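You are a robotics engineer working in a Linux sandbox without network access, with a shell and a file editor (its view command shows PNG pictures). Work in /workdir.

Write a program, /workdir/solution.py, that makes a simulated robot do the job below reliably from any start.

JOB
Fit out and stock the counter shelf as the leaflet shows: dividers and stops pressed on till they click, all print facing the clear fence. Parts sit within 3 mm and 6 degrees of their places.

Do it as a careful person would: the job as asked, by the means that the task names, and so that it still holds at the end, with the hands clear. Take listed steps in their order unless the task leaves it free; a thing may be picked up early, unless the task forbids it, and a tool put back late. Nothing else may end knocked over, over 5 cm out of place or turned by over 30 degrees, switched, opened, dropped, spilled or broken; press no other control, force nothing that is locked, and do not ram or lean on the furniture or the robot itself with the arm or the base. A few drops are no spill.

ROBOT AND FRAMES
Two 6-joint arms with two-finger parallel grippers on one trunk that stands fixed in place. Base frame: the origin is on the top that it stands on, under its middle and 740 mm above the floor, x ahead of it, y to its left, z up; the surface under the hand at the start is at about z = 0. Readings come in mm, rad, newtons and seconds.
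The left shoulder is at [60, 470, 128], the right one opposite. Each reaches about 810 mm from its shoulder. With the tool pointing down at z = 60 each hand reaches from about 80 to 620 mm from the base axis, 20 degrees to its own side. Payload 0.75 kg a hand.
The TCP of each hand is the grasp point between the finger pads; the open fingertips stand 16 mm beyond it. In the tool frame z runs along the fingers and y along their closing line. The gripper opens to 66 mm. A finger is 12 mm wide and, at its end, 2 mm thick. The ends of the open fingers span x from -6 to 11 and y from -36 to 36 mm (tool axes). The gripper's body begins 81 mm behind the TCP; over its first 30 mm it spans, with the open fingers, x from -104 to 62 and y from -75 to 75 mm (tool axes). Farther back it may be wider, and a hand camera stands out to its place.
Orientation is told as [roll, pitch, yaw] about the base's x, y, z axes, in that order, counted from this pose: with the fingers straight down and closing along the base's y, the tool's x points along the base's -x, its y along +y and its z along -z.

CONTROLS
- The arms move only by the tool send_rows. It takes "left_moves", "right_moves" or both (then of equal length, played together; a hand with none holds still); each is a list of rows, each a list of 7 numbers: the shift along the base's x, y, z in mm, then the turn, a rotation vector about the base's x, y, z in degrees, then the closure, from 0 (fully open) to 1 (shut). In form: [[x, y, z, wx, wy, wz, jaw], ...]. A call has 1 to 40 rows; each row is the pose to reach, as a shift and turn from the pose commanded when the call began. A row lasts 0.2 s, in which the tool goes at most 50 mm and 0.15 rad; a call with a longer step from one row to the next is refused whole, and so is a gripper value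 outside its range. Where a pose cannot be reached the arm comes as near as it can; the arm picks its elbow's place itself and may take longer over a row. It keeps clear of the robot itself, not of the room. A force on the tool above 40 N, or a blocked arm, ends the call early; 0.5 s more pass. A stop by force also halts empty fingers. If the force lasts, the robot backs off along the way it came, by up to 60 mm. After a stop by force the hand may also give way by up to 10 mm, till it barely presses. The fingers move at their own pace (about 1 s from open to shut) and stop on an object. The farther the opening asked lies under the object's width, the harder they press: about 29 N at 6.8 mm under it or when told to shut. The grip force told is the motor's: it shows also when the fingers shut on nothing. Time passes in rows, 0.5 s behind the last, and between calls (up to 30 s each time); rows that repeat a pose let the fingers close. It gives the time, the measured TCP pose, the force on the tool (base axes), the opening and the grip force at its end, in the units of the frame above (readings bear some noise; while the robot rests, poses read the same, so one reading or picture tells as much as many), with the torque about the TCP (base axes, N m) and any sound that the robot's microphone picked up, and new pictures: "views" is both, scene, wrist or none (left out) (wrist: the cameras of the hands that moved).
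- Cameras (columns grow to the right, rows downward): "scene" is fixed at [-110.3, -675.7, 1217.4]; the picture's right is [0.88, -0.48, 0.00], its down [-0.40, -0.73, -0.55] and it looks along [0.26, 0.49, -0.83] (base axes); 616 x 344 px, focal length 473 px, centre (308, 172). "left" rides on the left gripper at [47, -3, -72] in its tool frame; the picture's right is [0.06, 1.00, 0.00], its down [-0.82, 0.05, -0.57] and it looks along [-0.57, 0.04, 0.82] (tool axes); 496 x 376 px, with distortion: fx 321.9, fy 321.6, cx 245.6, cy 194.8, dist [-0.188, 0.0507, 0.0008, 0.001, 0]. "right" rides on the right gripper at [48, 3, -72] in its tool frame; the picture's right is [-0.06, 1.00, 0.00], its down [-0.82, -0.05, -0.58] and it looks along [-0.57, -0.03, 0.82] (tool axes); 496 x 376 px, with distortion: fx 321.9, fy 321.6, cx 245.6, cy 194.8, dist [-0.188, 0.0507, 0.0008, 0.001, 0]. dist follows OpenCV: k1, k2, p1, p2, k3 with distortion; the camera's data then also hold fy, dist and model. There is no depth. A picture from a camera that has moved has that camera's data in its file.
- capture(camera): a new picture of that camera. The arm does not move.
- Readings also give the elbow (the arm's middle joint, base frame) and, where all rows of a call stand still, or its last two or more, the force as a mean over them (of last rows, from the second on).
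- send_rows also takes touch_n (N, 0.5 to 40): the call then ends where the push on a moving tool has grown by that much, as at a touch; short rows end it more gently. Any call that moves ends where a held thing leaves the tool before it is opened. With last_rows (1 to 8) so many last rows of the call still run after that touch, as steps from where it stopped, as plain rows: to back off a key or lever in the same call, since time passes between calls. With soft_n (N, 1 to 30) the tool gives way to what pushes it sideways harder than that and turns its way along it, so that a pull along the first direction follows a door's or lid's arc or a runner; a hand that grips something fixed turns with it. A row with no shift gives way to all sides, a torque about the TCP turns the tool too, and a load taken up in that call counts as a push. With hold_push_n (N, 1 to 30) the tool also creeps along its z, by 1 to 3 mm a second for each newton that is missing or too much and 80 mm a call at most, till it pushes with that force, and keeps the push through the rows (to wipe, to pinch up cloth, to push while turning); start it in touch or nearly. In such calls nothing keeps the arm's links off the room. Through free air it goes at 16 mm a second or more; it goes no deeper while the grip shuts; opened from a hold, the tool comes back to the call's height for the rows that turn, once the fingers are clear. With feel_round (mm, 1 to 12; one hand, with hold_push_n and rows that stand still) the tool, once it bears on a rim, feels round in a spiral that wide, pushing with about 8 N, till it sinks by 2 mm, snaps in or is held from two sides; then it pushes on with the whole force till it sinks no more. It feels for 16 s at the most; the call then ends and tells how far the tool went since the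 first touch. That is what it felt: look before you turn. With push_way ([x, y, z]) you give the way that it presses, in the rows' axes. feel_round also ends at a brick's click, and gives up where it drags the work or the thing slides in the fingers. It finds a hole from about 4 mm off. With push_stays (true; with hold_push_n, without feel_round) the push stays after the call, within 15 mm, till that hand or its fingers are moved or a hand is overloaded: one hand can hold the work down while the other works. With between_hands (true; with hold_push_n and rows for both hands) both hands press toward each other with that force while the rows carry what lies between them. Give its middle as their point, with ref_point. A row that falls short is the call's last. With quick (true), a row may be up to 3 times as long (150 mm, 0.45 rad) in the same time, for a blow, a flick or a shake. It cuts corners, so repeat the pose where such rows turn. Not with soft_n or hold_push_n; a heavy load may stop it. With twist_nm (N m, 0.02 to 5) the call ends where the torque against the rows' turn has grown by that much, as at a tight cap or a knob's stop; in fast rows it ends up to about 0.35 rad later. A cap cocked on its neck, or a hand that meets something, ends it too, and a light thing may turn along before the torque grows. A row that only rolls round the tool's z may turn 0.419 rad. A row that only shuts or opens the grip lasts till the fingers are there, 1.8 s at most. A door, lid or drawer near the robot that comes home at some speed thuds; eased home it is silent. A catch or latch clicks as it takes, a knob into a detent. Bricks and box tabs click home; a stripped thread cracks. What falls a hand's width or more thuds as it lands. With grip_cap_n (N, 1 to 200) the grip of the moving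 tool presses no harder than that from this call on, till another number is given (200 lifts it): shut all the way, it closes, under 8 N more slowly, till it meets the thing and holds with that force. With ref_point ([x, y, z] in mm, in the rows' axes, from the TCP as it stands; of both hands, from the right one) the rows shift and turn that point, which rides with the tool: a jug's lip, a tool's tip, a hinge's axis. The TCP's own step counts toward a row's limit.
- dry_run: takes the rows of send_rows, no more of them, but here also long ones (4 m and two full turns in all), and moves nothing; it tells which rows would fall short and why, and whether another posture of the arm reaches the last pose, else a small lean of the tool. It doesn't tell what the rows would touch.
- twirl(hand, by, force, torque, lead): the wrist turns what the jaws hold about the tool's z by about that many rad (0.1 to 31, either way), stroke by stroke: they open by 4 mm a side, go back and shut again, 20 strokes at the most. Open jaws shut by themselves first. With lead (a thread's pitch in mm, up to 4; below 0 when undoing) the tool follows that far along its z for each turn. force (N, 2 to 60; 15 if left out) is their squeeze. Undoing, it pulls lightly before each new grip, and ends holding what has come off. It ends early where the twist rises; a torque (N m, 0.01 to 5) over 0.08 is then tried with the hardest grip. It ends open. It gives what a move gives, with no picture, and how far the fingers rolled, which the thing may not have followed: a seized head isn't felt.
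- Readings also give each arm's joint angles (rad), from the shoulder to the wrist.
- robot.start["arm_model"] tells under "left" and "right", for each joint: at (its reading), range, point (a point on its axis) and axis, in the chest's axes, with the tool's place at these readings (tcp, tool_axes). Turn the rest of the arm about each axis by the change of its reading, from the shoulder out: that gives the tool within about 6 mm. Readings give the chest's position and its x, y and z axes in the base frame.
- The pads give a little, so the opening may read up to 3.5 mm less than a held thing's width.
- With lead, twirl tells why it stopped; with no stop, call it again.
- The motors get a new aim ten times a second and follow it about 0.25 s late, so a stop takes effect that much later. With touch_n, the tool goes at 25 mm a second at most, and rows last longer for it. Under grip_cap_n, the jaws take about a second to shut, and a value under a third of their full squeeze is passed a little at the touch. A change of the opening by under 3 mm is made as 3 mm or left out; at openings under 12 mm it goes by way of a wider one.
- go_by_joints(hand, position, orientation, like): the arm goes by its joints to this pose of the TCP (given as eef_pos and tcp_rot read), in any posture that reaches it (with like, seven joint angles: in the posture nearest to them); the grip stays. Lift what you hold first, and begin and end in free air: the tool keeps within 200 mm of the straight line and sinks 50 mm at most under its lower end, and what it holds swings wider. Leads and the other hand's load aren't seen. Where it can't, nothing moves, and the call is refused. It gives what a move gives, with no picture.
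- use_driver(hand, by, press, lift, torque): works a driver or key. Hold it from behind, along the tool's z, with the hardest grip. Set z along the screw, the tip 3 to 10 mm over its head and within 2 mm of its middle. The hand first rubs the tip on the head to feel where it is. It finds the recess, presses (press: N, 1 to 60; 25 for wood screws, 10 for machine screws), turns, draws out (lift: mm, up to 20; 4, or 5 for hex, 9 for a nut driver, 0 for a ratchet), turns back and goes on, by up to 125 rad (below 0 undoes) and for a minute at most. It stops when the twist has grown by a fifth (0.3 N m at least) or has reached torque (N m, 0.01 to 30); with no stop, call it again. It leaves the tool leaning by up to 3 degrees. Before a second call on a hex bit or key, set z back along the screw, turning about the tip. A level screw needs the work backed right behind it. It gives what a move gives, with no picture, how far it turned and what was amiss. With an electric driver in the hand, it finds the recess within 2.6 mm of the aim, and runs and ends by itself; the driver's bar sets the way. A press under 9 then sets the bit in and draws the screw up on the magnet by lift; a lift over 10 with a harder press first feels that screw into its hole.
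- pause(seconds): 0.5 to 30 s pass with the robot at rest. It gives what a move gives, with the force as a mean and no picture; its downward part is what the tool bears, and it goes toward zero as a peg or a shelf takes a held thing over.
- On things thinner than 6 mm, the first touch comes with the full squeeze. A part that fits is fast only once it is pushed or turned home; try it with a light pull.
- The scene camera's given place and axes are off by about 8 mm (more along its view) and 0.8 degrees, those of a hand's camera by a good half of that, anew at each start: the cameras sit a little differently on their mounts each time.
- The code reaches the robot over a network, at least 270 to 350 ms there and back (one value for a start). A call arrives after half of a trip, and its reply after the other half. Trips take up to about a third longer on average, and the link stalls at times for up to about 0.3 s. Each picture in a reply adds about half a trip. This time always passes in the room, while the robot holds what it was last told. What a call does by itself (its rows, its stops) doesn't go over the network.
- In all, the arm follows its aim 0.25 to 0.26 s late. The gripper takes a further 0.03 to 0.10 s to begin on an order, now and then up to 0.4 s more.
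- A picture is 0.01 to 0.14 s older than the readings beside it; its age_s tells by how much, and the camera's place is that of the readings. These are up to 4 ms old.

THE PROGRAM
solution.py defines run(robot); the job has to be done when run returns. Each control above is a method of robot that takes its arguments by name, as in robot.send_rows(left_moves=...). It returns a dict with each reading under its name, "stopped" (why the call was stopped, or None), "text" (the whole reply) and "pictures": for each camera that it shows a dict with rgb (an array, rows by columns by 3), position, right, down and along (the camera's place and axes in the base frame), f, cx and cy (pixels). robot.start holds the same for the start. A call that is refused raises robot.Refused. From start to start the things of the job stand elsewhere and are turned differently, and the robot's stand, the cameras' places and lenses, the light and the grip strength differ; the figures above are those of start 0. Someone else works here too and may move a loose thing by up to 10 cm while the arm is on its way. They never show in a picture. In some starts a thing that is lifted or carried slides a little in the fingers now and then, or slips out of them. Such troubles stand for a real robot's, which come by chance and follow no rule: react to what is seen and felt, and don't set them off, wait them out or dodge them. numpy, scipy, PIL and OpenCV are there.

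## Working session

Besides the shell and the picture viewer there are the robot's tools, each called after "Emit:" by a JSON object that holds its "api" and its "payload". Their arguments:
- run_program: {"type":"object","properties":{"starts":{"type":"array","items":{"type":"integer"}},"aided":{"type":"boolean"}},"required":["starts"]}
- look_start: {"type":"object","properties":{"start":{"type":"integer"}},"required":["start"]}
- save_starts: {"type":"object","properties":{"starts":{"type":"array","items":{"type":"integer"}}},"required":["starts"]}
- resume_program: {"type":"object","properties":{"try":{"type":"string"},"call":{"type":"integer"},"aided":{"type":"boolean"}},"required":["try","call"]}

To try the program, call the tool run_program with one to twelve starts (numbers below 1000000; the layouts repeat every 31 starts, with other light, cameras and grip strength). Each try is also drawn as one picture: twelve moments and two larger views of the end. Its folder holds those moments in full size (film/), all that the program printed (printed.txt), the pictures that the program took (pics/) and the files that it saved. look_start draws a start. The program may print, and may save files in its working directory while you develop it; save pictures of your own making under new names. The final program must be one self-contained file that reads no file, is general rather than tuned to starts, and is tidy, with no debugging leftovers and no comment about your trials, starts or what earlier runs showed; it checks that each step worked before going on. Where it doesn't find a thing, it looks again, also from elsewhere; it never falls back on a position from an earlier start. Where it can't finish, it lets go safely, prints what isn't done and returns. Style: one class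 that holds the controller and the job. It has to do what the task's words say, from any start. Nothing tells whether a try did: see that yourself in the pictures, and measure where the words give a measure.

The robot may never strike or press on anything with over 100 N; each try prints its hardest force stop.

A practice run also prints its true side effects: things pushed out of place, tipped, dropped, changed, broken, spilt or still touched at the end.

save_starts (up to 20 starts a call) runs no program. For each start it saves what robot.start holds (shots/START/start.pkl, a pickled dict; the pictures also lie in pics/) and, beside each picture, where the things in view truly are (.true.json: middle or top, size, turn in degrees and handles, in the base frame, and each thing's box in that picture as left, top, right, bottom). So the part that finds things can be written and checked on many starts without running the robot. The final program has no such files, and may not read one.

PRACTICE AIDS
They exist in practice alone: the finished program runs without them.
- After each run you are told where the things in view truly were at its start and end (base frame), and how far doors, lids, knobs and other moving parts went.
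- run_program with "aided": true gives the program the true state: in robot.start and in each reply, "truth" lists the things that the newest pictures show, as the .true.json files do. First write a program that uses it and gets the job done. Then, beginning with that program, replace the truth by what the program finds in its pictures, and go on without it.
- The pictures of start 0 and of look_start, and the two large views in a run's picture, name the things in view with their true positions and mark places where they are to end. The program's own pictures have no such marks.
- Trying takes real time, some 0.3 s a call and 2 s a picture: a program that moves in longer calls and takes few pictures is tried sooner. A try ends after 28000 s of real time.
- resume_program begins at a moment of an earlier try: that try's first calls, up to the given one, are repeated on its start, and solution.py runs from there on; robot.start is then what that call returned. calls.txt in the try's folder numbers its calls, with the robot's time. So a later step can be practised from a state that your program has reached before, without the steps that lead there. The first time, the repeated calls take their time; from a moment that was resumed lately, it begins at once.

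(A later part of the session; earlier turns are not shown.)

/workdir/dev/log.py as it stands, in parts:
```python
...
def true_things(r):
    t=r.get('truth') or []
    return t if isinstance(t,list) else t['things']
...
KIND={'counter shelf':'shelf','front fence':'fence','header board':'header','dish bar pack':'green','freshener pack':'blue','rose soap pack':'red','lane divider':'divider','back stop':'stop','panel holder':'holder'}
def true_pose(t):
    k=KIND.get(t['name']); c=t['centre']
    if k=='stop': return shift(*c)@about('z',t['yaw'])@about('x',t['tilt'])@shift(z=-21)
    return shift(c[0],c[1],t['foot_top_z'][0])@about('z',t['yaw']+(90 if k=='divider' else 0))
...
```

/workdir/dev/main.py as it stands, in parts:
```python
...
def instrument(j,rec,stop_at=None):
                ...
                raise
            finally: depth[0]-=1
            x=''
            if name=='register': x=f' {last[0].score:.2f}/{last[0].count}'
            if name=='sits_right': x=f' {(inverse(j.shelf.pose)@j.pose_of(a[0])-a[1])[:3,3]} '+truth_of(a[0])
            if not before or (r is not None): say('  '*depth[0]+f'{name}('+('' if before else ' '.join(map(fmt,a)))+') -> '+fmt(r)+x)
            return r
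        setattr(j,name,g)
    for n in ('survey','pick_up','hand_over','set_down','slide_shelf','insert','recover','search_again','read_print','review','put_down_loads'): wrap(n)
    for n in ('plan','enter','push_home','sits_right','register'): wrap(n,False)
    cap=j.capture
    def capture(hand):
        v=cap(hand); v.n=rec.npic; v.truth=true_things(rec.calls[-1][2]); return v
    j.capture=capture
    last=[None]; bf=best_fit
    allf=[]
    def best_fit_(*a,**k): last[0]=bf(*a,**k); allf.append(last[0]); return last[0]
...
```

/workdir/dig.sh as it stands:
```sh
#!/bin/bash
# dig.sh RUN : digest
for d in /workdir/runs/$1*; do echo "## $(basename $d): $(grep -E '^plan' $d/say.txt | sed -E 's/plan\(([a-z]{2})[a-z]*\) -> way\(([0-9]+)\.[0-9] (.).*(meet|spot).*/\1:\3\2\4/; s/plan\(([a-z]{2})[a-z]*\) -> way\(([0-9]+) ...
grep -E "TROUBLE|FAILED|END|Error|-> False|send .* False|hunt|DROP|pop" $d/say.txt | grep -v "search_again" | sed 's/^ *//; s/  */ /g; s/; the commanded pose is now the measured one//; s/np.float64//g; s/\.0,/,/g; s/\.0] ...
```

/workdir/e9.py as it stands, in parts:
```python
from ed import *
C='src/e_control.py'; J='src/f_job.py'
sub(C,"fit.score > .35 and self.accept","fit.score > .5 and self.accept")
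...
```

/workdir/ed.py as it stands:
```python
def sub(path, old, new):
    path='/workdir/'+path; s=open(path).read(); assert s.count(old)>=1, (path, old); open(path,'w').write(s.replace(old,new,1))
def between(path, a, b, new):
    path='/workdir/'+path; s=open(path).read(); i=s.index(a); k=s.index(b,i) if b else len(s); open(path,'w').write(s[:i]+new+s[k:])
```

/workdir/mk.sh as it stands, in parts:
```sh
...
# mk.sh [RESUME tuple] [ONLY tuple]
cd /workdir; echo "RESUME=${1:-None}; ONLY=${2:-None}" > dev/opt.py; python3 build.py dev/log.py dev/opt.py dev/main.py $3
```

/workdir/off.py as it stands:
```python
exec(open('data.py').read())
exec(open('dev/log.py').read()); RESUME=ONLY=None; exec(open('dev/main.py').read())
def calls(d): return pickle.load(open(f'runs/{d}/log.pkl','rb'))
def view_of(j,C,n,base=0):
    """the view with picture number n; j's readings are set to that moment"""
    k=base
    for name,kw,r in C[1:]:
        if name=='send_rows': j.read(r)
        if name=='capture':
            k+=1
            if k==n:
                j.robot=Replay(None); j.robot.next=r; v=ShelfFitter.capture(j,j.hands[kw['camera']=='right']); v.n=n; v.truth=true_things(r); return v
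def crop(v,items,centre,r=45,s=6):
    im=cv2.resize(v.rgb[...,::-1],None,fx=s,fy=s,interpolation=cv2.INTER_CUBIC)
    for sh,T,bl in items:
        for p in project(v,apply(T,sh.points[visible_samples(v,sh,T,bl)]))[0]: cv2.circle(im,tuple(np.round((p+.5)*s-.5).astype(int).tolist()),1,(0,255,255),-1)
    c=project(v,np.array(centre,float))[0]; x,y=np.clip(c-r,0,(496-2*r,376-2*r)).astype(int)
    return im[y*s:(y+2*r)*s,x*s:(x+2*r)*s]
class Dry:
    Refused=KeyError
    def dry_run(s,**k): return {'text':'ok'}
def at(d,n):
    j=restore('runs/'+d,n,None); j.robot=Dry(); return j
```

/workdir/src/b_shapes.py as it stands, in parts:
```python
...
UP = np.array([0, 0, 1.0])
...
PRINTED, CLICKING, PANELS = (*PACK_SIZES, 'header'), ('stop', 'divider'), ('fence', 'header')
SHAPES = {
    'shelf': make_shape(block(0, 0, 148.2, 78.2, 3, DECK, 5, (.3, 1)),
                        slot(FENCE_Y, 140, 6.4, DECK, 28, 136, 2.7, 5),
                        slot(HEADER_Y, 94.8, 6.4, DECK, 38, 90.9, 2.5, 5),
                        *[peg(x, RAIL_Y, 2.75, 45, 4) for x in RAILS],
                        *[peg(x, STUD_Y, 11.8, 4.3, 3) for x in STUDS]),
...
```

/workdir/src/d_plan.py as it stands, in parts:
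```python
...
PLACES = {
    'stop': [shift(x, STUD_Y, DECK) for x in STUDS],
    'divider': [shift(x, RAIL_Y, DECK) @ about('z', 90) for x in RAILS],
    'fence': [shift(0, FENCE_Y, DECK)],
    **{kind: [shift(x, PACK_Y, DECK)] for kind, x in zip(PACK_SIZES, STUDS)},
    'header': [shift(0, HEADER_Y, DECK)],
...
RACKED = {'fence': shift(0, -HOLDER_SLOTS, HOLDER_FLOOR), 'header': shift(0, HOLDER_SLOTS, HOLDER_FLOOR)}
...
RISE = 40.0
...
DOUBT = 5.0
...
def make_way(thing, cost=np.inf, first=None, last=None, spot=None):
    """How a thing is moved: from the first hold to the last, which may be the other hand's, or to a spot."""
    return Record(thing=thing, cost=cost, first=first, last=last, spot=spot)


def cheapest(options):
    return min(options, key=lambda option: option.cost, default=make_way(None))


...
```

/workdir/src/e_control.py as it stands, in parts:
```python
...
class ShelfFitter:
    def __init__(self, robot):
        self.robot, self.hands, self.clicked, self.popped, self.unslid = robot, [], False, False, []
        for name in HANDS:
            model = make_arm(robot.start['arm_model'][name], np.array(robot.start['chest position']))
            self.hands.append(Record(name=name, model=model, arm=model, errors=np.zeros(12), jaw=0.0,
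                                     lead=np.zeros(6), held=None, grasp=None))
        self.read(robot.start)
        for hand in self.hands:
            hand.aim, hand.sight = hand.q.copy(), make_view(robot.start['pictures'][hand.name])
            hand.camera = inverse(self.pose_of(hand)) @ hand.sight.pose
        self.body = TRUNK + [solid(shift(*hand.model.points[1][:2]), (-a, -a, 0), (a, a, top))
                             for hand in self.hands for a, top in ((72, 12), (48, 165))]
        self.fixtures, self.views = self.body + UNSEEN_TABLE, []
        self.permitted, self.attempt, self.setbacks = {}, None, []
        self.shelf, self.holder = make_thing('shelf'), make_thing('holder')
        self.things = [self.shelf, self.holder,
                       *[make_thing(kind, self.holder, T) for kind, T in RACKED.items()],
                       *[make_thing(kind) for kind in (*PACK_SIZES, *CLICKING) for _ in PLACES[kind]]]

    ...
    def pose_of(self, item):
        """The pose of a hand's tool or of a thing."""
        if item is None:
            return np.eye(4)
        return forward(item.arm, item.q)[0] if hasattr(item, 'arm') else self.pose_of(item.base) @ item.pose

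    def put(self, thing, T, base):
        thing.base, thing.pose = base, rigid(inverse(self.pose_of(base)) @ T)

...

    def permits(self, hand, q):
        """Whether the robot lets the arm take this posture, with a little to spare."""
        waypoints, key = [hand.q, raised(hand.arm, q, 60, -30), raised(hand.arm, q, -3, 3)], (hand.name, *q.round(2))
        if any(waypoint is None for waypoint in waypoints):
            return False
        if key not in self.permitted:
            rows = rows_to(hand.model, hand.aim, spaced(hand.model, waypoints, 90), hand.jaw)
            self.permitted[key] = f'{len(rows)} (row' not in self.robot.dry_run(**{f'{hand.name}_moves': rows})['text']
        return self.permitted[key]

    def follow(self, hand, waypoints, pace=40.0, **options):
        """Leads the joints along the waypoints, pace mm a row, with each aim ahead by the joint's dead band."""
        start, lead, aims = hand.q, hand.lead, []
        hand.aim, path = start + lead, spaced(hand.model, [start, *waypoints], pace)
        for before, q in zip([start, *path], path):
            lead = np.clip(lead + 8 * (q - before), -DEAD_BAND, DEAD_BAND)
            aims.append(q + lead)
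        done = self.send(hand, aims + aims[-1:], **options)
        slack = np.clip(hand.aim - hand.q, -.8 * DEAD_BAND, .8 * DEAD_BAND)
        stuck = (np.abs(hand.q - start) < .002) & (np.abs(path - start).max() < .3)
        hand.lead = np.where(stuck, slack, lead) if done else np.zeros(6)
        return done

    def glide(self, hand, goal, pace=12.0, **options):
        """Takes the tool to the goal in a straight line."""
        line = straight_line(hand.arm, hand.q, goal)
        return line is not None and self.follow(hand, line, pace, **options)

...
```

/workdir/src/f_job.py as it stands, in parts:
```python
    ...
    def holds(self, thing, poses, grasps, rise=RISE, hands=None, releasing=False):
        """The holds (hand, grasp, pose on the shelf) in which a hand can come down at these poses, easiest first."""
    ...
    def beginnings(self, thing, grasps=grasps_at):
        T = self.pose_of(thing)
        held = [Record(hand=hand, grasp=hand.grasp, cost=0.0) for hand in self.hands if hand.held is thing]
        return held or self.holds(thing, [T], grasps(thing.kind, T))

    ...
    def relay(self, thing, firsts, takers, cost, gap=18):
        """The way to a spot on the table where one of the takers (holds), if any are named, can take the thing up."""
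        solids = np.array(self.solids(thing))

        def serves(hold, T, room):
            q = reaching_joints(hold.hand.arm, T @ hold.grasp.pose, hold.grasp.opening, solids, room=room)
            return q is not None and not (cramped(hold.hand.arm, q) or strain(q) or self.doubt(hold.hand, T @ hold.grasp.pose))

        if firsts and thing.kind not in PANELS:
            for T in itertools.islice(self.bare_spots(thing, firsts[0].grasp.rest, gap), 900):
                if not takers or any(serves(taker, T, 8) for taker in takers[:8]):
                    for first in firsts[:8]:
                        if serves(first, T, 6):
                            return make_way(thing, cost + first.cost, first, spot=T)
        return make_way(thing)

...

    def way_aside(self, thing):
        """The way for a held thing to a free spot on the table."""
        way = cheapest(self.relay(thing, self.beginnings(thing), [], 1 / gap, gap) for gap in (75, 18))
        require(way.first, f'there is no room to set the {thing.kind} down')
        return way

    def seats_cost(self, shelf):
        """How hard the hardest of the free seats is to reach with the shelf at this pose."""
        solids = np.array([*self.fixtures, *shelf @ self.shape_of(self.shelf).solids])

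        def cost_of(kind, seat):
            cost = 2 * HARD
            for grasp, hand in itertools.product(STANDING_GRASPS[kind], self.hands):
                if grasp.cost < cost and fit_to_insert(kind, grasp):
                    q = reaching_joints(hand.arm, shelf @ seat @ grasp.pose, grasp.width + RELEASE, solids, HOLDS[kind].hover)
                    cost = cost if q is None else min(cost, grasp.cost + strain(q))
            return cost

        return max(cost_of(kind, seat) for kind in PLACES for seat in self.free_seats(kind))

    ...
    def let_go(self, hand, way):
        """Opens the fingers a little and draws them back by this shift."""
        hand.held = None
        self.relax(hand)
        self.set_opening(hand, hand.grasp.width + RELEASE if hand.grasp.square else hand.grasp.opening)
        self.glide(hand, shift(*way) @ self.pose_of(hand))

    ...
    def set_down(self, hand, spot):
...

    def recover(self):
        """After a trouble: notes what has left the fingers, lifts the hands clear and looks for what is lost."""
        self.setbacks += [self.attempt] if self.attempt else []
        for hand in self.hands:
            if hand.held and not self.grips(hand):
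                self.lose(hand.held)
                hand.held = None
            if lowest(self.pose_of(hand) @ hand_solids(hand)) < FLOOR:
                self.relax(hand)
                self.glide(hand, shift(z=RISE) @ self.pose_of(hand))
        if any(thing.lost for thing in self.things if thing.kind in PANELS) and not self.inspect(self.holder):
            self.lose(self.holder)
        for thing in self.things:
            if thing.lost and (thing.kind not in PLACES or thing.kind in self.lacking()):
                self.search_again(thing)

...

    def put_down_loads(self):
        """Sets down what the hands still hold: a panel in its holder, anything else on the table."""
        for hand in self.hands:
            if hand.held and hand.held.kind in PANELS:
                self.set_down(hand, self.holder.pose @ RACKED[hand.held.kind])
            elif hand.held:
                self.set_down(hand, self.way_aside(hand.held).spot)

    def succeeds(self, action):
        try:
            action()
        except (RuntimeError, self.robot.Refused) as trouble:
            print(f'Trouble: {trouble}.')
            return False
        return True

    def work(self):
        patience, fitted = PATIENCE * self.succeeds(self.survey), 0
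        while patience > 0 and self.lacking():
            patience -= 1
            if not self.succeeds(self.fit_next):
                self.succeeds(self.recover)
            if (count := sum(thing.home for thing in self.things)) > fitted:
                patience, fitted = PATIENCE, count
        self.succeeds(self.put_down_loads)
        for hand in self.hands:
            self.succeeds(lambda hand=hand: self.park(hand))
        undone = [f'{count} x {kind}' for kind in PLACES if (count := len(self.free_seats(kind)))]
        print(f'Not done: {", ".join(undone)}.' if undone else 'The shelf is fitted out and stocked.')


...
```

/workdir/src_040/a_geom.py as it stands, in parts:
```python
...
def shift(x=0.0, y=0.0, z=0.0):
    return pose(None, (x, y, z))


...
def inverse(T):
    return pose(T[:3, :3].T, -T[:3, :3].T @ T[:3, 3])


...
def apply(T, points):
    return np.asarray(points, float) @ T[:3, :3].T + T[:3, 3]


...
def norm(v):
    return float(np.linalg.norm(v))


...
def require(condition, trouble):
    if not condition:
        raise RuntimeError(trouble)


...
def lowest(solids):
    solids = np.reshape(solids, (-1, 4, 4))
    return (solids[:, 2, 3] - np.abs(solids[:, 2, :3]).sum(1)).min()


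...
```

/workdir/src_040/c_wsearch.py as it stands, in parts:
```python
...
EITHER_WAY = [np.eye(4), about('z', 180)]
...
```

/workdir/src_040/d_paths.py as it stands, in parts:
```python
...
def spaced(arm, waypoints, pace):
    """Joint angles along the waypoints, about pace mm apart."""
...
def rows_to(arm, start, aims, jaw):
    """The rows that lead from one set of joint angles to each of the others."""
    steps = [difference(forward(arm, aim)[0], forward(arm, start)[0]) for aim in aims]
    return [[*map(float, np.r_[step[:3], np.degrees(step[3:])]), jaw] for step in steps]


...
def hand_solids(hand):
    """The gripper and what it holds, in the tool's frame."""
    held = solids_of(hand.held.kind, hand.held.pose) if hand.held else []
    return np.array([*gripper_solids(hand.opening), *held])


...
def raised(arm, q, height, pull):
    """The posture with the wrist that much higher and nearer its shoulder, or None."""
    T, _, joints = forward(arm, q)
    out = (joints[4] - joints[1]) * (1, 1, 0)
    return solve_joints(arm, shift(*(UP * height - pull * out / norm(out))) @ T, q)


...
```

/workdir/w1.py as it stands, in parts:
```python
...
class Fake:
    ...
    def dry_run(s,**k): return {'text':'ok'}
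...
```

```bash
cd /workdir; cat ed.py; cat > p1.py <<'E'
from ed import *
between('src/e_control.py','    def permits(self','    def follow(self','''    def permits(self, hand, q):
        """Whether the robot lets the arm come down into this posture, with a little to spare."""
        way = [raised(hand.arm, q, height, pull) for height, pull in ((60, -30), (30, 3), (14, 3), (-3, 3))]
        if any(waypoint is None for waypoint in way):
            return False
        key = hand.name, *q.round(2)
        if key not in self.permitted:
            rows = rows_to(hand.model, hand.aim, [*spaced(hand.model, [hand.q, way[0]], 90), *way[1:]], hand.jaw)
            short = self.robot.dry_run(**{f'{hand.name}_moves': rows})['text'].split('(')[0]
            self.permitted[key] = not any(f' {len(rows) - back}' in short for back in range(3))
        return self.permitted[key]

''')
between('src/f_job.py','    def way_aside(self','    def seats_cost(self','''    def way_aside(self, thing):
        """The way for a held thing to a free spot on the table or, for a panel, back into its holder if it can."""
        firsts = self.beginnings(thing)
        for way in EITHER_WAY if thing.kind in PANELS else ():
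            rack = self.holder.pose @ RACKED[thing.kind] @ way
            if self.holds(thing, [rack], [firsts[0].grasp], hands=[firsts[0].hand], releasing=True):
                return make_way(thing, 0.0, firsts[0], spot=rack)
        way = cheapest(self.relay(thing, firsts, [], 1 / gap, gap) for gap in (75, 18))
        require(way.first, f'there is no room to set the {thing.kind} down')
        return way

''')
sub('src/f_job.py',"if firsts and thing.kind not in PANELS:","if firsts and not (takers and thing.kind in PANELS):")
between('src/f_job.py','    def put_down_loads(self','    def succeeds(self','''    def put_down(self, hand):
        """Frees the hand of its load: at a good spot, or else where it is, once it has been lowered till it touches."""
        for _ in range(3):
            if hand.held and not self.succeeds(lambda: self.set_down(hand, self.way_aside(hand.held).spot)):
                self.recover()
        if hand.held:
            height = lowest(self.pose_of(hand) @ hand_solids(hand))
            self.glide(hand, shift(z=-height) @ self.pose_of(hand), 5, touch_n=8)
            self.put(hand.held, self.pose_of(hand.held), None)
            self.let_go(hand, UP * RISE)

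''')
sub('src/f_job.py','''        self.succeeds(self.put_down_loads)
        for hand in self.hands:
''','''        for hand in self.hands:
            self.succeeds(lambda hand=hand: self.put_down(hand))
''')
sub('dev/main.py',"'put_down_loads'","'put_down'")
E
python3 p1.py; sed -n '/def work/,$p' src/f_job.py; ./mk.sh None None
```

```text
def sub(path, old, new):
    path='/workdir/'+path; s=open(path).read(); assert s.count(old)>=1, (path, old); open(path,'w').write(s.replace(old,new,1))
def between(path, a, b, new):
    path='/workdir/'+path; s=open(path).read(); i=s.index(a); k=s.index(b,i) if b else len(s); open(path,'w').write(s[:i]+new+s[k:])
    def work(self):
        patience, fitted = PATIENCE * self.succeeds(self.survey), 0
        while patience > 0 and self.lacking():
            patience -= 1
            if not self.succeeds(self.fit_next):
                self.succeeds(self.recover)
            if (count := sum(thing.home for thing in self.things)) > fitted:
                patience, fitted = PATIENCE, count
        for hand in self.hands:
            self.succeeds(lambda hand=hand: self.put_down(hand))
            self.succeeds(lambda hand=hand: self.park(hand))
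        undone = [f'{count} x {kind}' for kind in PLACES if (count := len(self.free_seats(kind)))]
        print(f'Not done: {", ".join(undone)}.' if undone else 'The shelf is fitted out and stocked.')


def run(robot):
    ShelfFitter(robot).work()
2429 lines
```

```bash
cd /workdir; cat > p1.py <<'E'
from ed import *
sub('src/f_job.py','''            if hand.held and not self.succeeds(lambda: self.set_down(hand, self.way_aside(hand.held).spot)):
                self.recover()
''','''            if hand.held and not self.succeeds(lambda: self.set_down(hand, self.way_aside(hand.held).spot)):
                self.succeeds(self.back_off)
''')
sub('src/f_job.py','''            if self.holds(thing, [rack], [firsts[0].grasp], hands=[firsts[0].hand], releasing=True):
''','''            if cheapest(self.holds(thing, [rack], [firsts[0].grasp], RISE, [firsts[0].hand], True)).cost < DOUBT:
''')
sub('src/f_job.py','''    def recover(self):
        """After a trouble: notes what has left the fingers, lifts the hands clear and looks for what is lost."""
''','''    def back_off(self):
        """After a trouble: notes what has left the fingers, and lifts the hands clear."""
''')
sub('src/f_job.py','''                self.glide(hand, shift(z=RISE) @ self.pose_of(hand))
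        if any(thing.lost''','''                self.glide(hand, shift(z=RISE) @ self.pose_of(hand))

    def recover(self):
        """Backs off and looks for what is lost."""
        self.back_off()
        if any(thing.lost''')
E
python3 p1.py; ./mk.sh None None
```

```text
2433 lines
```

Emit:
{"api": "run_program", "payload": {"starts": [21,22,23,24,25,26,27,28], "aided": true}}

```text
start 21: the program ran to its end; ended at 1573 s after 869 calls; force stops 0; side effects: none; picture: runs/044_start21/film.png
truly, at the start (base frame, mm): counter shelf middle [262.0, 30.0, 19.0], turned -157.0 degrees; front fence middle [459.0, -169.0, 25.0], turned -90.0 degrees; header board middle [507.0, -169.0, 76.0], turned -90.0 degrees; dish bar pack middle [208.0, -247.0, 34.0], turned 117.0 degrees; freshener pack middle [341.0, -155.0, 45.0], turned 82.0 degrees; rose soap pack middle [299.0, -363.0, 38.0], turned 62.0 degrees; lane divider middle [333.0, 194.0, 28.0], turned -100.0 degrees; lane divider middle [277.0, 248.0, 28.0], turned -92.0 degrees; lane divider middle [303.0, 296.0, 28.0], turned -86.0 degrees; lane divider middle [302.0, 376.0, 28.0], turned -110.0 degrees; back stop middle [401.0, 371.0, 6.0], turned -86.0 degrees; back stop middle [492.0, 142.0, 6.0], turned 81.0 degrees; back stop middle [141.0, 208.0, 6.0], turned 43.0 degrees; figure three tile middle [395.0, 493.0, 35.0], turned -90.0 degrees; figure four tile middle [325.0, 517.0, 35.0], turned -90.0 degrees; panel holder middle [483.0, -169.0, 13.0], turned -90.0 degrees
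truly, at the end (base frame, mm): counter shelf middle [262.0, 30.0, 19.0], turned -157.0 degrees; front fence middle [238.0, 89.0, 35.0], turned 23.0 degrees; header board middle [287.0, -31.0, 86.0], turned -157.0 degrees; dish bar pack middle [320.0, 91.0, 52.0], turned -157.0 degrees; freshener pack middle [241.0, 58.0, 63.0], turned -157.0 degrees; rose soap pack middle [169.0, 28.0, 56.0], turned -158.0 degrees; lane divider middle [139.0, -21.0, 46.0], turned 23.0 degrees; lane divider middle [385.0, 81.0, 46.0], turned 23.0 degrees; lane divider middle [284.0, 39.0, 46.0], turned -157.0 degrees; lane divider middle [221.0, 13.0, 46.0], turned -157.0 degrees; back stop middle [181.0, -5.0, 39.0], turned 23.0 degrees; back stop middle [335.0, 60.0, 39.0], turned 23.0 degrees; back stop middle [253.0, 26.0, 39.0], turned -157.0 degrees; figure four tile middle [325.0, 517.0, 35.0], turned -90.0 degrees; figure five tile middle [325.0, 565.0, 35.0], turned -90.0 degrees; figure one tile middle [395.0, 541.0, 35.0], turned -90.0 degrees
The shelf is fitted out and stocked.

start 22: the program ran to its end; ended at 1666 s after 863 calls; force stops 0; side effects: none; picture: runs/044_start22/film.png
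truly, at the start (base frame, mm): counter shelf middle [200.0, -92.0, 19.0], turned -93.0 degrees; front fence middle [446.0, -268.0, 25.0], turned -86.0 degrees; header board middle [493.0, -265.0, 76.0], turned -86.0 degrees; dish bar pack middle [352.0, -240.0, 34.0], turned 27.0 degrees; freshener pack middle [216.0, -413.0, 45.0], turned -177.0 degrees; rose soap pack middle [605.0, -302.0, 38.0], turned 127.0 degrees; lane divider middle [299.0, 94.0, 28.0], turned -100.0 degrees; lane divider middle [415.0, 172.0, 28.0], turned -125.0 degrees; lane divider middle [263.0, 147.0, 28.0], turned -87.0 degrees; lane divider middle [247.0, 277.0, 28.0], turned -62.0 degrees; back stop middle [482.0, 249.0, 6.0], turned 65.0 degrees; back stop middle [394.0, -64.0, 6.0], turned -137.0 degrees; back stop middle [492.0, 31.0, 6.0], turned 176.0 degrees; panel holder middle [470.0, -267.0, 13.0], turned -86.0 degrees; figure three tile middle [395.0, 393.0, 35.0], turned -90.0 degrees; counter shelf leaflet middle [662.0, -14.0, 133.0], turned -87.0 degrees
truly, at the end (base frame, mm): counter shelf middle [200.0, -92.0, 19.0], turned -93.0 degrees; front fence middle [136.0, -89.0, 35.0], turned -93.0 degrees; header board middle [266.0, -95.0, 86.0], turned -93.0 degrees; dish bar pack middle [170.0, -12.0, 52.0], turned -93.0 degrees; freshener pack middle [167.0, -100.0, 63.0], turned -93.0 degrees; rose soap pack middle [164.0, -179.0, 56.0], turned -93.0 degrees; lane divider middle [198.0, -136.0, 46.0], turned 88.0 degrees; lane divider middle [206.0, 41.0, 46.0], turned 87.0 degrees; lane divider middle [194.0, -225.0, 46.0], turned -92.0 degrees; lane divider middle [201.0, -68.0, 46.0], turned -92.0 degrees; back stop middle [197.0, -181.0, 39.0], turned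 -93.0 degrees; back stop middle [200.0, -102.0, 39.0], turned 88.0 degrees; back stop middle [204.0, -14.0, 39.0], turned 88.0 degrees; rupee tile middle [325.0, 513.0, 35.0], turned -90.0 degrees; figure five tile middle [325.0, 465.0, 35.0], turned -90.0 degrees; figure seven tile middle [395.0, 537.0, 35.0], turned -90.0 degrees
Trouble: the green was not lifted.
The shelf is fitted out and stocked.

start 23: the program ran to its end; ended at 1332 s after 665 calls; force stops 0; side effects: none; picture: runs/044_start23/film.png
truly, at the start (base frame, mm): counter shelf middle [229.0, 72.0, 19.0], turned -89.0 degrees; front fence middle [387.0, -144.0, 25.0], turned -90.0 degrees; header board middle [435.0, -143.0, 76.0], turned -90.0 degrees; dish bar pack middle [262.0, -145.0, 34.0], turned -48.0 degrees; freshener pack middle [47.0, -201.0, 45.0], turned -157.0 degrees; rose soap pack middle [250.0, -297.0, 38.0], turned 142.0 degrees; lane divider middle [188.0, 263.0, 28.0], turned -92.0 degrees; lane divider middle [334.0, 266.0, 28.0], turned -108.0 degrees; lane divider middle [311.0, 335.0, 28.0], turned -70.0 degrees; lane divider middle [245.0, 430.0, 28.0], turned -83.0 degrees; back stop middle [428.0, 42.0, 6.0], turned -11.0 degrees; back stop middle [363.0, 157.0, 6.0], turned 89.0 degrees; back stop middle [435.0, 254.0, 6.0], turned -120.0 degrees; figure three tile middle [345.0, 543.0, 35.0], turned -90.0 degrees; figure four tile middle [275.0, 567.0, 35.0], turned -90.0 degrees; figure one tile middle [345.0, 591.0, 35.0], turned -90.0 degrees
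truly, at the end (base frame, mm): counter shelf middle [229.0, 72.0, 19.0], turned -89.0 degrees; front fence middle [165.0, 71.0, 35.0], turned -89.0 degrees; header board middle [297.0, 72.0, 86.0], turned -89.0 degrees; dish bar pack middle [194.0, 149.0, 52.0], turned -89.0 degrees; freshener pack middle [195.0, 62.0, 63.0], turned -89.0 degrees; rose soap pack middle [197.0, -19.0, 56.0], turned -89.0 degrees; lane divider middle [231.0, -61.0, 46.0], turned -89.0 degrees; lane divider middle [227.0, 205.0, 46.0], turned 91.0 degrees; lane divider middle [229.0, 96.0, 46.0], turned -89.0 degrees; lane divider middle [230.0, 27.0, 46.0], turned -89.0 degrees; back stop middle [230.0, 62.0, 39.0], turned -89.0 degrees; back stop middle [229.0, 150.0, 39.0], turned 91.0 degrees; back stop middle [231.0, -17.0, 39.0], turned -89.0 degrees; figure three tile middle [345.0, 543.0, 35.0], turned -90.0 degrees; figure one tile middle [345.0, 591.0, 35.0], turned -90.0 degrees; figure four tile middle [275.0, 567.0, 35.0], turned -90.0 degrees
The shelf is fitted out and stocked.

start 24: the program ran to its end; ended at 1750 s after 817 calls; force stops 0; side effects: none; picture: runs/044_start24/film.png
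truly, at the start (base frame, mm): counter shelf middle [260.0, -50.0, 19.0], turned -90.0 degrees; front fence middle [407.0, -268.0, 25.0], turned -81.0 degrees; header board middle [454.0, -261.0, 76.0], turned -81.0 degrees; dish bar pack middle [21.0, -132.0, 34.0], turned -118.0 degrees; freshener pack middle [331.0, -354.0, 45.0], turned 87.0 degrees; rose soap pack middle [258.0, -442.0, 38.0], turned -3.0 degrees; lane divider middle [151.0, 143.0, 28.0], turned -106.0 degrees; lane divider middle [207.0, 204.0, 28.0], turned -92.0 degrees; lane divider middle [309.0, 247.0, 28.0], turned -91.0 degrees; lane divider middle [299.0, 169.0, 28.0], turned -95.0 degrees; back stop middle [445.0, -46.0, 6.0], turned 136.0 degrees; back stop middle [414.0, 258.0, 6.0], turned -1.0 degrees; back stop middle [399.0, 85.0, 6.0], turned 17.0 degrees; figure three tile middle [345.0, 443.0, 35.0], turned -90.0 degrees; panel holder middle [431.0, -265.0, 13.0], turned -81.0 degrees; counter shelf leaflet middle [618.0, 42.0, 133.0], turned -90.0 degrees
truly, at the end (base frame, mm): counter shelf middle [260.0, -50.0, 19.0], turned -90.0 degrees; front fence middle [196.0, -50.0, 35.0], turned -90.0 degrees; header board middle [326.0, -50.0, 86.0], turned -90.0 degrees; dish bar pack middle [227.0, 28.0, 52.0], turned -89.0 degrees; freshener pack middle [226.0, -59.0, 63.0], turned -90.0 degrees; rose soap pack middle [228.0, -137.0, 56.0], turned -89.0 degrees; lane divider middle [260.0, -26.0, 46.0], turned 90.0 degrees; lane divider middle [260.0, 83.0, 46.0], turned 90.0 degrees; lane divider middle [260.0, -183.0, 46.0], turned -90.0 degrees; lane divider middle [260.0, -94.0, 46.0], turned 90.0 degrees; back stop middle [261.0, 29.0, 39.0], turned -90.0 degrees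; back stop middle [261.0, -60.0, 39.0], turned -90.0 degrees; figure three tile middle [345.0, 443.0, 35.0], turned -90.0 degrees; figure holder middle [310.0, 515.0, 8.0], turned -90.0 degrees; top bar middle [435.0, 555.0, 13.0], turned -90.0 degrees; thumb nut middle [190.0, 505.0, 8.0], turned -90.0 degrees
Trouble: there is no way to bring the green to its place.
Trouble: the left hand has not got through.
The shelf is fitted out and stocked.

start 25: the program ran to its end; ended at 1465 s after 795 calls; force stops 0; side effects: none; picture: runs/044_start25/film.png
truly, at the start (base frame, mm): counter shelf middle [310.0, -100.0, 19.0], turned -90.0 degrees; front fence middle [475.0, -332.0, 25.0], turned -92.0 degrees; header board middle [523.0, -334.0, 76.0], turned -92.0 degrees; dish bar pack middle [115.0, -185.0, 34.0], turned 62.0 degrees; freshener pack middle [167.0, -320.0, 45.0], turned 151.0 degrees; rose soap pack middle [336.0, -375.0, 38.0], turned 39.0 degrees; lane divider middle [386.0, 79.0, 28.0], turned -93.0 degrees; lane divider middle [183.0, 158.0, 28.0], turned -90.0 degrees; lane divider middle [350.0, 140.0, 28.0], turned -82.0 degrees; lane divider middle [224.0, 224.0, 28.0], turned -83.0 degrees; back stop middle [164.0, 286.0, 6.0], turned -92.0 degrees; back stop middle [142.0, -86.0, 6.0], turned -81.0 degrees; back stop middle [333.0, 315.0, 6.0], turned 13.0 degrees; figure three tile middle [395.0, 393.0, 35.0], turned -90.0 degrees; figure four tile middle [325.0, 417.0, 35.0], turned -90.0 degrees; figure one tile middle [395.0, 441.0, 35.0], turned -90.0 degrees
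truly, at the end (base frame, mm): counter shelf middle [310.0, -100.0, 19.0], turned -90.0 degrees; front fence middle [246.0, -99.0, 35.0], turned -90.0 degrees; header board middle [376.0, -100.0, 86.0], turned -90.0 degrees; dish bar pack middle [278.0, -21.0, 52.0], turned -90.0 degrees; freshener pack middle [276.0, -109.0, 63.0], turned -90.0 degrees; rose soap pack middle [277.0, -189.0, 56.0], turned -90.0 degrees; lane divider middle [310.0, -233.0, 46.0], turned 90.0 degrees; lane divider middle [310.0, 33.0, 46.0], turned -90.0 degrees; lane divider middle [310.0, -144.0, 46.0], turned -90.0 degrees; lane divider middle [310.0, -76.0, 46.0], turned 90.0 degrees; back stop middle [311.0, -21.0, 39.0], turned -91.0 degrees; figure seven tile middle [395.0, 537.0, 35.0], turned -90.0 degrees; figure nine tile middle [395.0, 489.0, 35.0], turned -90.0 degrees; figure one tile middle [395.0, 441.0, 35.0], turned -90.0 degrees; figure four tile middle [325.0, 417.0, 35.0], turned -90.0 degrees; figure three tile middle [395.0, 393.0, 35.0], turned -90.0 degrees
Trouble: no path to the held stop.
The shelf is fitted out and stocked.

start 26: the program ran to its end; ended at 1490 s after 820 calls; force stops 0; side effects: none; picture: runs/044_start26/film.png
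truly, at the start (base frame, mm): counter shelf middle [213.0, -37.0, 19.0], turned -69.0 degrees; front fence middle [417.0, -248.0, 25.0], turned -94.0 degrees; header board middle [465.0, -251.0, 76.0], turned -94.0 degrees; dish bar pack middle [285.0, -290.0, 34.0], turned -120.0 degrees; freshener pack middle [213.0, -451.0, 45.0], turned -105.0 degrees; rose soap pack middle [137.0, -267.0, 38.0], turned 174.0 degrees; lane divider middle [218.0, 159.0, 28.0], turned -82.0 degrees; lane divider middle [364.0, 202.0, 28.0], turned -56.0 degrees; lane divider middle [212.0, 211.0, 28.0], turned -89.0 degrees; lane divider middle [363.0, 310.0, 28.0], turned -89.0 degrees; back stop middle [431.0, -56.0, 6.0], turned -74.0 degrees; back stop middle [255.0, 358.0, 6.0], turned -59.0 degrees; back stop middle [412.0, 52.0, 6.0], turned 58.0 degrees; panel holder middle [441.0, -249.0, 13.0], turned -94.0 degrees; counter shelf leaflet middle [603.0, 70.0, 133.0], turned -90.0 degrees; figure three tile middle [345.0, 443.0, 35.0], turned -90.0 degrees
truly, at the end (base frame, mm): counter shelf middle [213.0, -37.0, 19.0], turned -69.0 degrees; front fence middle [154.0, -61.0, 35.0], turned -69.0 degrees; header board middle [274.0, -13.0, 86.0], turned -69.0 degrees; dish bar pack middle [154.0, 24.0, 52.0], turned -68.0 degrees; freshener pack middle [185.0, -58.0, 63.0], turned -69.0 degrees; rose soap pack middle [217.0, -132.0, 56.0], turned -69.0 degrees; lane divider middle [204.0, -14.0, 46.0], turned -69.0 degrees; lane divider middle [164.0, 87.0, 46.0], turned -69.0 degrees; lane divider middle [262.0, -161.0, 46.0], turned -69.0 degrees; lane divider middle [229.0, -78.0, 46.0], turned -69.0 degrees; back stop middle [185.0, 36.0, 39.0], turned -68.0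 degrees; back stop middle [217.0, -46.0, 39.0], turned -69.0 degrees; figure nine tile middle [345.0, 539.0, 35.0], turned -90.0 degrees; figure one tile middle [345.0, 491.0, 35.0], turned -90.0 degrees; figure five tile middle [275.0, 515.0, 35.0], turned -90.0 degrees; rupee tile middle [275.0, 563.0, 35.0], turned -90.0 degrees
Trouble: no path to the held stop.
Trouble: no path to the held stop.
The shelf is fitted out and stocked.

start 27: the program ran to its end; ended at 1412 s after 789 calls; force stops 0; side effects: none; picture: runs/044_start27/film.png
truly, at the start (base frame, mm): counter shelf middle [310.0, -100.0, 19.0], turned -90.0 degrees; front fence middle [457.0, -249.0, 25.0], turned -89.0 degrees; header board middle [505.0, -248.0, 76.0], turned -89.0 degrees; dish bar pack middle [278.0, -311.0, 34.0], turned -172.0 degrees; freshener pack middle [151.0, -249.0, 45.0], turned -161.0 degrees; rose soap pack middle [215.0, -398.0, 38.0], turned 116.0 degrees; lane divider middle [222.0, 91.0, 28.0], turned -87.0 degrees; lane divider middle [391.0, 98.0, 28.0], turned -101.0 degrees; lane divider middle [312.0, 164.0, 28.0], turned -67.0 degrees; lane divider middle [177.0, 245.0, 28.0], turned -82.0 degrees; back stop middle [435.0, 40.0, 6.0], turned 81.0 degrees; back stop middle [155.0, -4.0, 6.0], turned 11.0 degrees; back stop middle [415.0, 206.0, 6.0], turned 26.0 degrees; panel holder middle [481.0, -248.0, 13.0], turned -89.0 degrees; figure three tile middle [395.0, 393.0, 35.0], turned -90.0 degrees; figure four tile middle [325.0, 417.0, 35.0], turned -90.0 degrees
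truly, at the end (base frame, mm): counter shelf middle [310.0, -100.0, 19.0], turned -90.0 degrees; front fence middle [246.0, -100.0, 35.0], turned -90.0 degrees; header board middle [376.0, -100.0, 86.0], turned -90.0 degrees; dish bar pack middle [276.0, -22.0, 52.0], turned -89.0 degrees; freshener pack middle [278.0, -109.0, 63.0], turned -90.0 degrees; rose soap pack middle [277.0, -188.0, 56.0], turned -90.0 degrees; lane divider middle [310.0, -76.0, 46.0], turned 90.0 degrees; lane divider middle [310.0, -144.0, 46.0], turned 90.0 degrees; lane divider middle [310.0, -233.0, 46.0], turned -90.0 degrees; lane divider middle [310.0, 33.0, 46.0], turned -90.0 degrees; back stop middle [311.0, -110.0, 39.0], turned -90.0 degrees; back stop middle [311.0, -188.0, 39.0], turned -90.0 degrees; rupee tile middle [325.0, 513.0, 35.0], turned -90.0 degrees; figure seven tile middle [395.0, 537.0, 35.0], turned -90.0 degrees; figure one tile middle [395.0, 441.0, 35.0], turned -90.0 degrees; thumb nut middle [240.0, 530.0, 8.0], turned -90.0 degrees
Trouble: the left hand has not got through.
The shelf is fitted out and stocked.

start 28: the program ran to its end; ended at 1488 s after 868 calls; force stops 0; side effects: none; picture: runs/044_start28/film.png
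truly, at the start (base frame, mm): counter shelf middle [236.0, -50.0, 19.0], turned -12.0 degrees; front fence middle [454.0, -246.0, 25.0], turned -88.0 degrees; header board middle [502.0, -244.0, 76.0], turned -88.0 degrees; dish bar pack middle [294.0, -414.0, 34.0], turned -110.0 degrees; freshener pack middle [462.0, 31.0, 45.0], turned -51.0 degrees; rose soap pack middle [320.0, -263.0, 38.0], turned 36.0 degrees; lane divider middle [252.0, 106.0, 28.0], turned -65.0 degrees; lane divider middle [283.0, 199.0, 28.0], turned -80.0 degrees; lane divider middle [420.0, 242.0, 28.0], turned -82.0 degrees; lane divider middle [201.0, 301.0, 28.0], turned -76.0 degrees; back stop middle [453.0, 182.0, 6.0], turned 153.0 degrees; back stop middle [396.0, 312.0, 6.0], turned 102.0 degrees; back stop middle [309.0, 326.0, 6.0], turned -99.0 degrees; panel holder middle [478.0, -245.0, 13.0], turned -88.0 degrees; figure three tile middle [395.0, 443.0, 35.0], turned -90.0 degrees; figure four tile middle [325.0, 467.0, 35.0], turned -90.0 degrees
truly, at the end (base frame, mm): counter shelf middle [279.0, -40.0, 19.0], turned -12.0 degrees; front fence middle [265.0, -102.0, 35.0], turned 168.0 degrees; header board middle [294.0, 24.0, 86.0], turned -12.0 degrees; dish bar pack middle [196.0, -55.0, 52.0], turned -12.0 degrees; freshener pack middle [281.0, -74.0, 63.0], turned -12.0 degrees; rose soap pack middle [358.0, -92.0, 56.0], turned -13.0 degrees; lane divider middle [323.0, -49.0, 46.0], turned -13.0 degrees; lane divider middle [150.0, -11.0, 46.0], turned -13.0 degrees; lane divider middle [409.0, -68.0, 46.0], turned -12.0 degrees; lane divider middle [256.0, -34.0, 46.0], turned 168.0 degrees; back stop middle [203.0, -22.0, 39.0], turned -12.0 degrees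; back stop middle [289.0, -41.0, 39.0], turned -13.0 degrees; figure five tile middle [325.0, 515.0, 35.0], turned -90.0 degrees; figure four tile middle [325.0, 467.0, 35.0], turned -90.0 degrees; rupee tile middle [325.0, 563.0, 35.0], turned -90.0 degrees; figure one tile middle [395.0, 491.0, 35.0], turned -90.0 degrees
Trouble: the left hand has not got through.
The shelf is fitted out and stocked.
```

```bash
cd /workdir; ls runs/044_start24 | grep -v "^v[0-9]\|^m[0-9]\|^state" ; ./dig.sh 044 12 170; cat > acc.py <<'E'
import sys,glob
from off import *
np.set_printoptions(precision=1)
errs=[]
for d in sorted(sum([glob.glob(f'runs/{a}*') for a in sys.argv[1:]],[])):
    try: C=calls(d[5:])
    except Exception: continue
    last={}
    for n,k,r in C:
        for t in true_things(r): last[t['name']]=t
    if 'counter shelf' not in last: continue
    S=true_pose(last['counter shelf']); out=[]
    for name,kind in KIND.items():
        if kind in PRINTED or kind=='fence':
            t=last[name]; e=apply(inverse(S),t['centre'])-apply(PLACES[kind][0],SHAPES[kind].middle); y=(t['yaw']-last['counter shelf']['yaw']+90)%180-90
            out.append(f'{kind} {e[:2]} {y:.1f}'); errs.append((kind,*e,y))
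    print(d[5:],' | '.join(out))
for kind in (*PRINTED,'fence'):
    e=np.array([x[1:] for x in errs if x[0]==kind and abs(x[3])<5]); print(kind,len(e),'mean',e.mean(0),'sd',e.std(0),'max',np.linalg.norm(e[:,:2],axis=1).max().round(1))
E
python3 acc.py 044 041
```

```text
calls.txt
film
film.png
hunt129.pkl
log.pkl
pics
printed.txt
say.txt
solution.py
views.pkl
## 044_start21: st:l8H st:l8H st:l8H di:l20H di:l0 di:l0 di:l0 fe:r14H gr:r4 bl:r0 re:r0 he:r0 
refit divider v86l 0.38/242 [-1.6 3.7 -0.1] [7.3 2.7 0.5] FAILED
push_home(left [45 0 18] view95) -> False
refit divider v98l 0.39/266 [-0.4 1.1 -0.2] [ 0.2 0.5 -0. ] FAILED
enter(left [ 0 -64 18] 0) -> False
sits_right(green [-79 -33 18] ) -> False [ 3.2 -0.2 -1. ] true [-77.2 -33.5 52. ] yaw 0 tilt 0
enter(right [ 0 67 18] 0) -> False
sits_right(green [-79 -33 18] ) -> False [ 2.5 -0.4 0. ] true [-77.2 -33.5 52. ] yaw 0 tilt 0
sits_right(red [ 89 -33 18] ) -> False [-2.2 -1.6 -0.4] true [ 86.4 -34.5 56. ] yaw -1 tilt 0
END {} 870 164 1573.0
## 044_start22: st:l8H st:l9H st:l10H di:l8S di:l8S di:r0 di:l8S di:r0 di:r0 di:l0 fe:r41H fe:l14H gr:r9S bl:r0 re:r0 gr:r9S gr:l3 he:r0 
refit stop v61r 0.32/85 [-0.2 -0.9 -0.1] [-0.9 -0.6 -1. ] FAILED
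send right False stopped in row 6 (right hand): the held thing left the tool None [-0.8 -0.3 -2.1] #595
TROUBLE the green was not lifted
hunt hunt123.pkl green [ 350.8 -243.3 0. ] 33s [([350, -246, 36], 0, (0.82), 521), ([350, -246, 36], 0, (0.82), 521), ([370, -236, 36], 0, (0.43), 509)] TRUE [([349, -241
send left False None None [ 1.7 -3.6 1.2] OOR #850
END {} 864 174 1665.7
## 044_start23: st:l9H st:l8H st:l8H di:l0 di:l0 di:l0 di:l0 fe:l10 gr:r10 re:r0 bl:r12S bl:l0 he:r1 
sits_right(blue [ 10 -33 18] ) -> False [-1.3 -2.6 -1.1] true [ 9.4 -34.2 63. ] yaw 0 tilt 0
END {} 666 151 1331.7
## 044_start24: st:l8H st:l8H st:r8H di:l20H di:l20H di:l0 di:l0 fe:r10 bl:r0 re:r0 gr:l66S gr:l8S gr:l0 bl:r0 he:r0 
push_home(right [ 10 -33 18] view114) -> False
TROUBLE there is no way to bring the green to its place
register(view129 shelf) -> False 0.71/81
hunt hunt129.pkl green [ 24.2 -128.1 0. ] 32s [([22, -128, 34], 0, (0.55), 574), ([22, -128, 34], 0, (0.55), 574), ([25, -130, 36], 106, (0.29), 514)] TRUE [([21, -132, 3
send left False None None [-3.3 6.1 -5.2] OOR #642
TROUBLE the left hand has not got through
refit green v136l 0.17/84 [-0.1 -0. -0.7] [-0.6 0.6 -0.1] FAILED
refit green v136l 0.20/87 [-1.5 -2.2 0.5] [-1.7 1.2 -0.2] FAILED
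refit green v136l 0.21/112 [-3.4 -5.6 1. ] [-8.4 4.8 0.4] FAILED
sits_right(blue [ 10 -33 18] ) -> False [-2.1 -2.4 -0.7] true [ 9. -34. 63.] yaw 0 tilt 0
sits_right(blue [ 10 -33 18] ) -> False [-1.7 -1.7 -0.3] true [ 9. -34. 63.] yaw 0 tilt 0
sits_right(fence [ 0 -64 18] ) -> False [-1.9 6.2 -0.1] true [ 0. -64. 35.] yaw 0 tilt 0
## 044_start25: st:l8H st:l8H st:r8H st:r8H di:l8S di:r0 di:l8S di:r0 di:l3 di:l0 fe:r10 bl:r0 re:r0 gr:r3 he:r0 
TROUBLE no path to the held stop
refit stop v69r 0.39/89 [-0.2 -0.2 -1. ] [ 0.4 -0.1 -0.4] FAILED
enter(left [-79 1 18] 0) -> False
sits_right(blue [ 10 -33 18] ) -> False [-1.3 -2.1 -0.9] true [ 9. -34. 63.] yaw 0 tilt 0
enter(right [ 0 67 18] 0) -> False
END {} 796 161 1464.9
## 044_start26: st:r8H st:r8H st:r8H st:l8H st:l8H di:l0 di:l8S di:r0 di:l8S di:r0 di:l0 fe:r10 gr:r3 bl:r0 re:r0 he:r0 
TROUBLE no path to the held stop
refit stop v56r 0.40/85 [ 0.1 2.1 -0. ] [-3.7 -0.1 0.3] FAILED
TROUBLE no path to the held stop
sits_right(blue [ 10 -33 18] ) -> False [-1.2 -2.5 -1. ] true [ 9.6 -33.7 63. ] yaw 0 tilt 0
END {} 821 161 1489.5
## 044_start27: st:l8H st:l9H st:r10H di:l20H di:l20H di:l3 di:l5 di:l0 fe:r10 gr:r0 bl:r0 re:r0 he:r0 
send left False None None [-0.6 1. 0.6] OOR #374
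TROUBLE the left hand has not got through
push_home(right [ 0 67 18] view144) -> False
END {} 790 158 1411.9
## 044_start28: st:l2S st:l8H st:l8H st:l8H di:l5 di:l8 di:l0 di:l0 di:l0 fe:r16 gr:r0 re:r0 bl:l5 he:r5 
send left False stopped in row 7 (left hand): the held thing left the tool thud [ 0.4 -1.1 0.7] #449
TROUBLE the left hand has not got through
register(view93 shelf) -> False 0.00/0
hunt hunt93.pkl divider [257. 159.9 0. ] 19s [([242, 209, 30], 0, (0.58), 714), ([241, 209, 30], 0, (0.58), 714), ([211, 35, 56], 90, (0.19), 233)] TRUE [([323, -49, 46],
sits_right(red [ 89 -33 18] ) -> False [-0.4 -2.4 -0.5] true [ 88.1 -34.4 56. ] yaw -1 tilt 0
enter(right [ 0 67 18] 0) -> False
enter(right [ 0 67 18] 1) -> False
enter(right [ 0 67 18] -1) -> False
enter(right [ 0 67 18] 0) -> False
END {} 869 166 1487.8
041_start14 fence [0.8 0.6] 0.0 | header [-0.4 -0.9] 0.0 | green [ 0.7 -2. ] 0.0 | blue [-1.3  0.3] 1.0 | red [-0.7 -0.7] 0.0
041_start15 fence [-0.4  0.1] 0.0 | header [-0.5 -0.6] 0.0 | green [ 0.2 -0.3] 0.0 | blue [0.4 1. ] 0.0 | red [1.5 0.8] 0.0
041_start16 fence [-372.  -299.4] -42.0 | header [-39.3 239.5] 46.0 | green [216.8 365.3] 58.0 | blue [130.7 235.9] -30.0 | red [141.4 284.1] 60.0
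041_start17 fence [-1.3  0.4] 0.0 | header [ 0.8 -0.8] 0.0 | green [1.6 0.3] 0.0 | blue [ 0.6 -0.3] 0.0 | red [-0.4 -1.4] 0.0
041_start18 fence [1.  0.2] 0.0 | header [ 1.  -0.7] 0.0 | green [0.  0.6] 0.0 | blue [-0.  -0.4] 0.0 | red [0.  0.6] 0.0
041_start19 fence [-0.4 -0.1] -1.0 | header [-0.1 -0.5] -1.0 | green [-0.8  1.9] 0.0 | blue [ 0.3 -1.9] -1.0 | red [ 0.6 -0.3] 0.0
041_start20 fence [264.5 -83.2] -82.0 | header [ 311.3 -207.6] -82.0 | green [  53.2 -177.9] -32.0 | blue [  47.  -266.5] 41.0 | red [  33.9 -117.1] -19.0
041_start28 fence [252.5 -34.4] -77.0 | header [ 299.2 -154.2] -77.0 | green [ 206.5 -261.5] 81.0 | blue [197.5 207.4] -40.0 | red [  35.2 -108.3] 47.0
044_start21 fence [-1.   0.5] 0.0 | header [ 0.8 -0.8] 0.0 | green [ 1.8 -0.9] 0.0 | blue [-1.6 -1.4] 0.0 | red [-2.6 -1.9] -1.0
044_start22 fence [0.4 0.1] 0.0 | header [-0.5 -0.6] 0.0 | green [ 0.7 -1.5] 0.0 | blue [-0.3  0.1] 0.0 | red [-0.2  1.2] 0.0
044_start23 fence [-0.1  0.2] 0.0 | header [1.2 1.3] 0.0 | green [ 1.4 -1.1] 0.0 | blue [-0.6 -1.6] 0.0 | red [ 1.4 -1. ] 0.0
044_start24 fence [0.  0.2] 0.0 | header [ 0.  -0.7] 0.0 | green [ 1.  -0.4] 1.0 | blue [-1.  -1.4] 0.0 | red [-2.   0.6] 1.0
044_start25 fence [-1.   0.2] 0.0 | header [ 0.  -0.7] 0.0 | green [0.  0.6] 0.0 | blue [-1.  -1.4] 0.0 | red [ 0.  -0.4] 0.0
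044_start26 fence [1.3 0.5] 0.0 | header [-0.5 -1.2] 0.0 | green [ 0.9 -0.6] 1.0 | blue [-0.4 -1.1] 0.0 | red [1.1 2.3] 0.0
044_start27 fence [0.  0.2] 0.0 | header [ 0.  -0.7] 0.0 | green [ 1.  -1.4] 1.0 | blue [-1.   0.6] 0.0 | red [-1.  -0.4] 0.0
044_start28 fence [-0.8  0.6] 0.0 | header [ 1.4 -1. ] 0.0 | green [0.9 0.7] 0.0 | blue [-1.  -0.2] 0.0 | red [-0.9 -1.8] -1.0
green 13 mean [ 0.7 -0.3 -0.   0.2] sd [0.7 1.1 0.  0.4] max 2.1
blue 13 mean [-0.5 -0.6 -0.   0. ] sd [0.7 0.9 0.  0.4] max 2.1
red 13 mean [-0.3 -0.2  0.5 -0.1] sd [1.2 1.2 0.  0.5] max 3.2
header 13 mean [ 0.2 -0.6  0.5 -0.1] sd [0.7 0.6 0.  0.3] max 1.8
fence 13 mean [-0.1  0.3 -0.  -0.1] sd [0.8 0.2 0.  0.3] max 1.4
```

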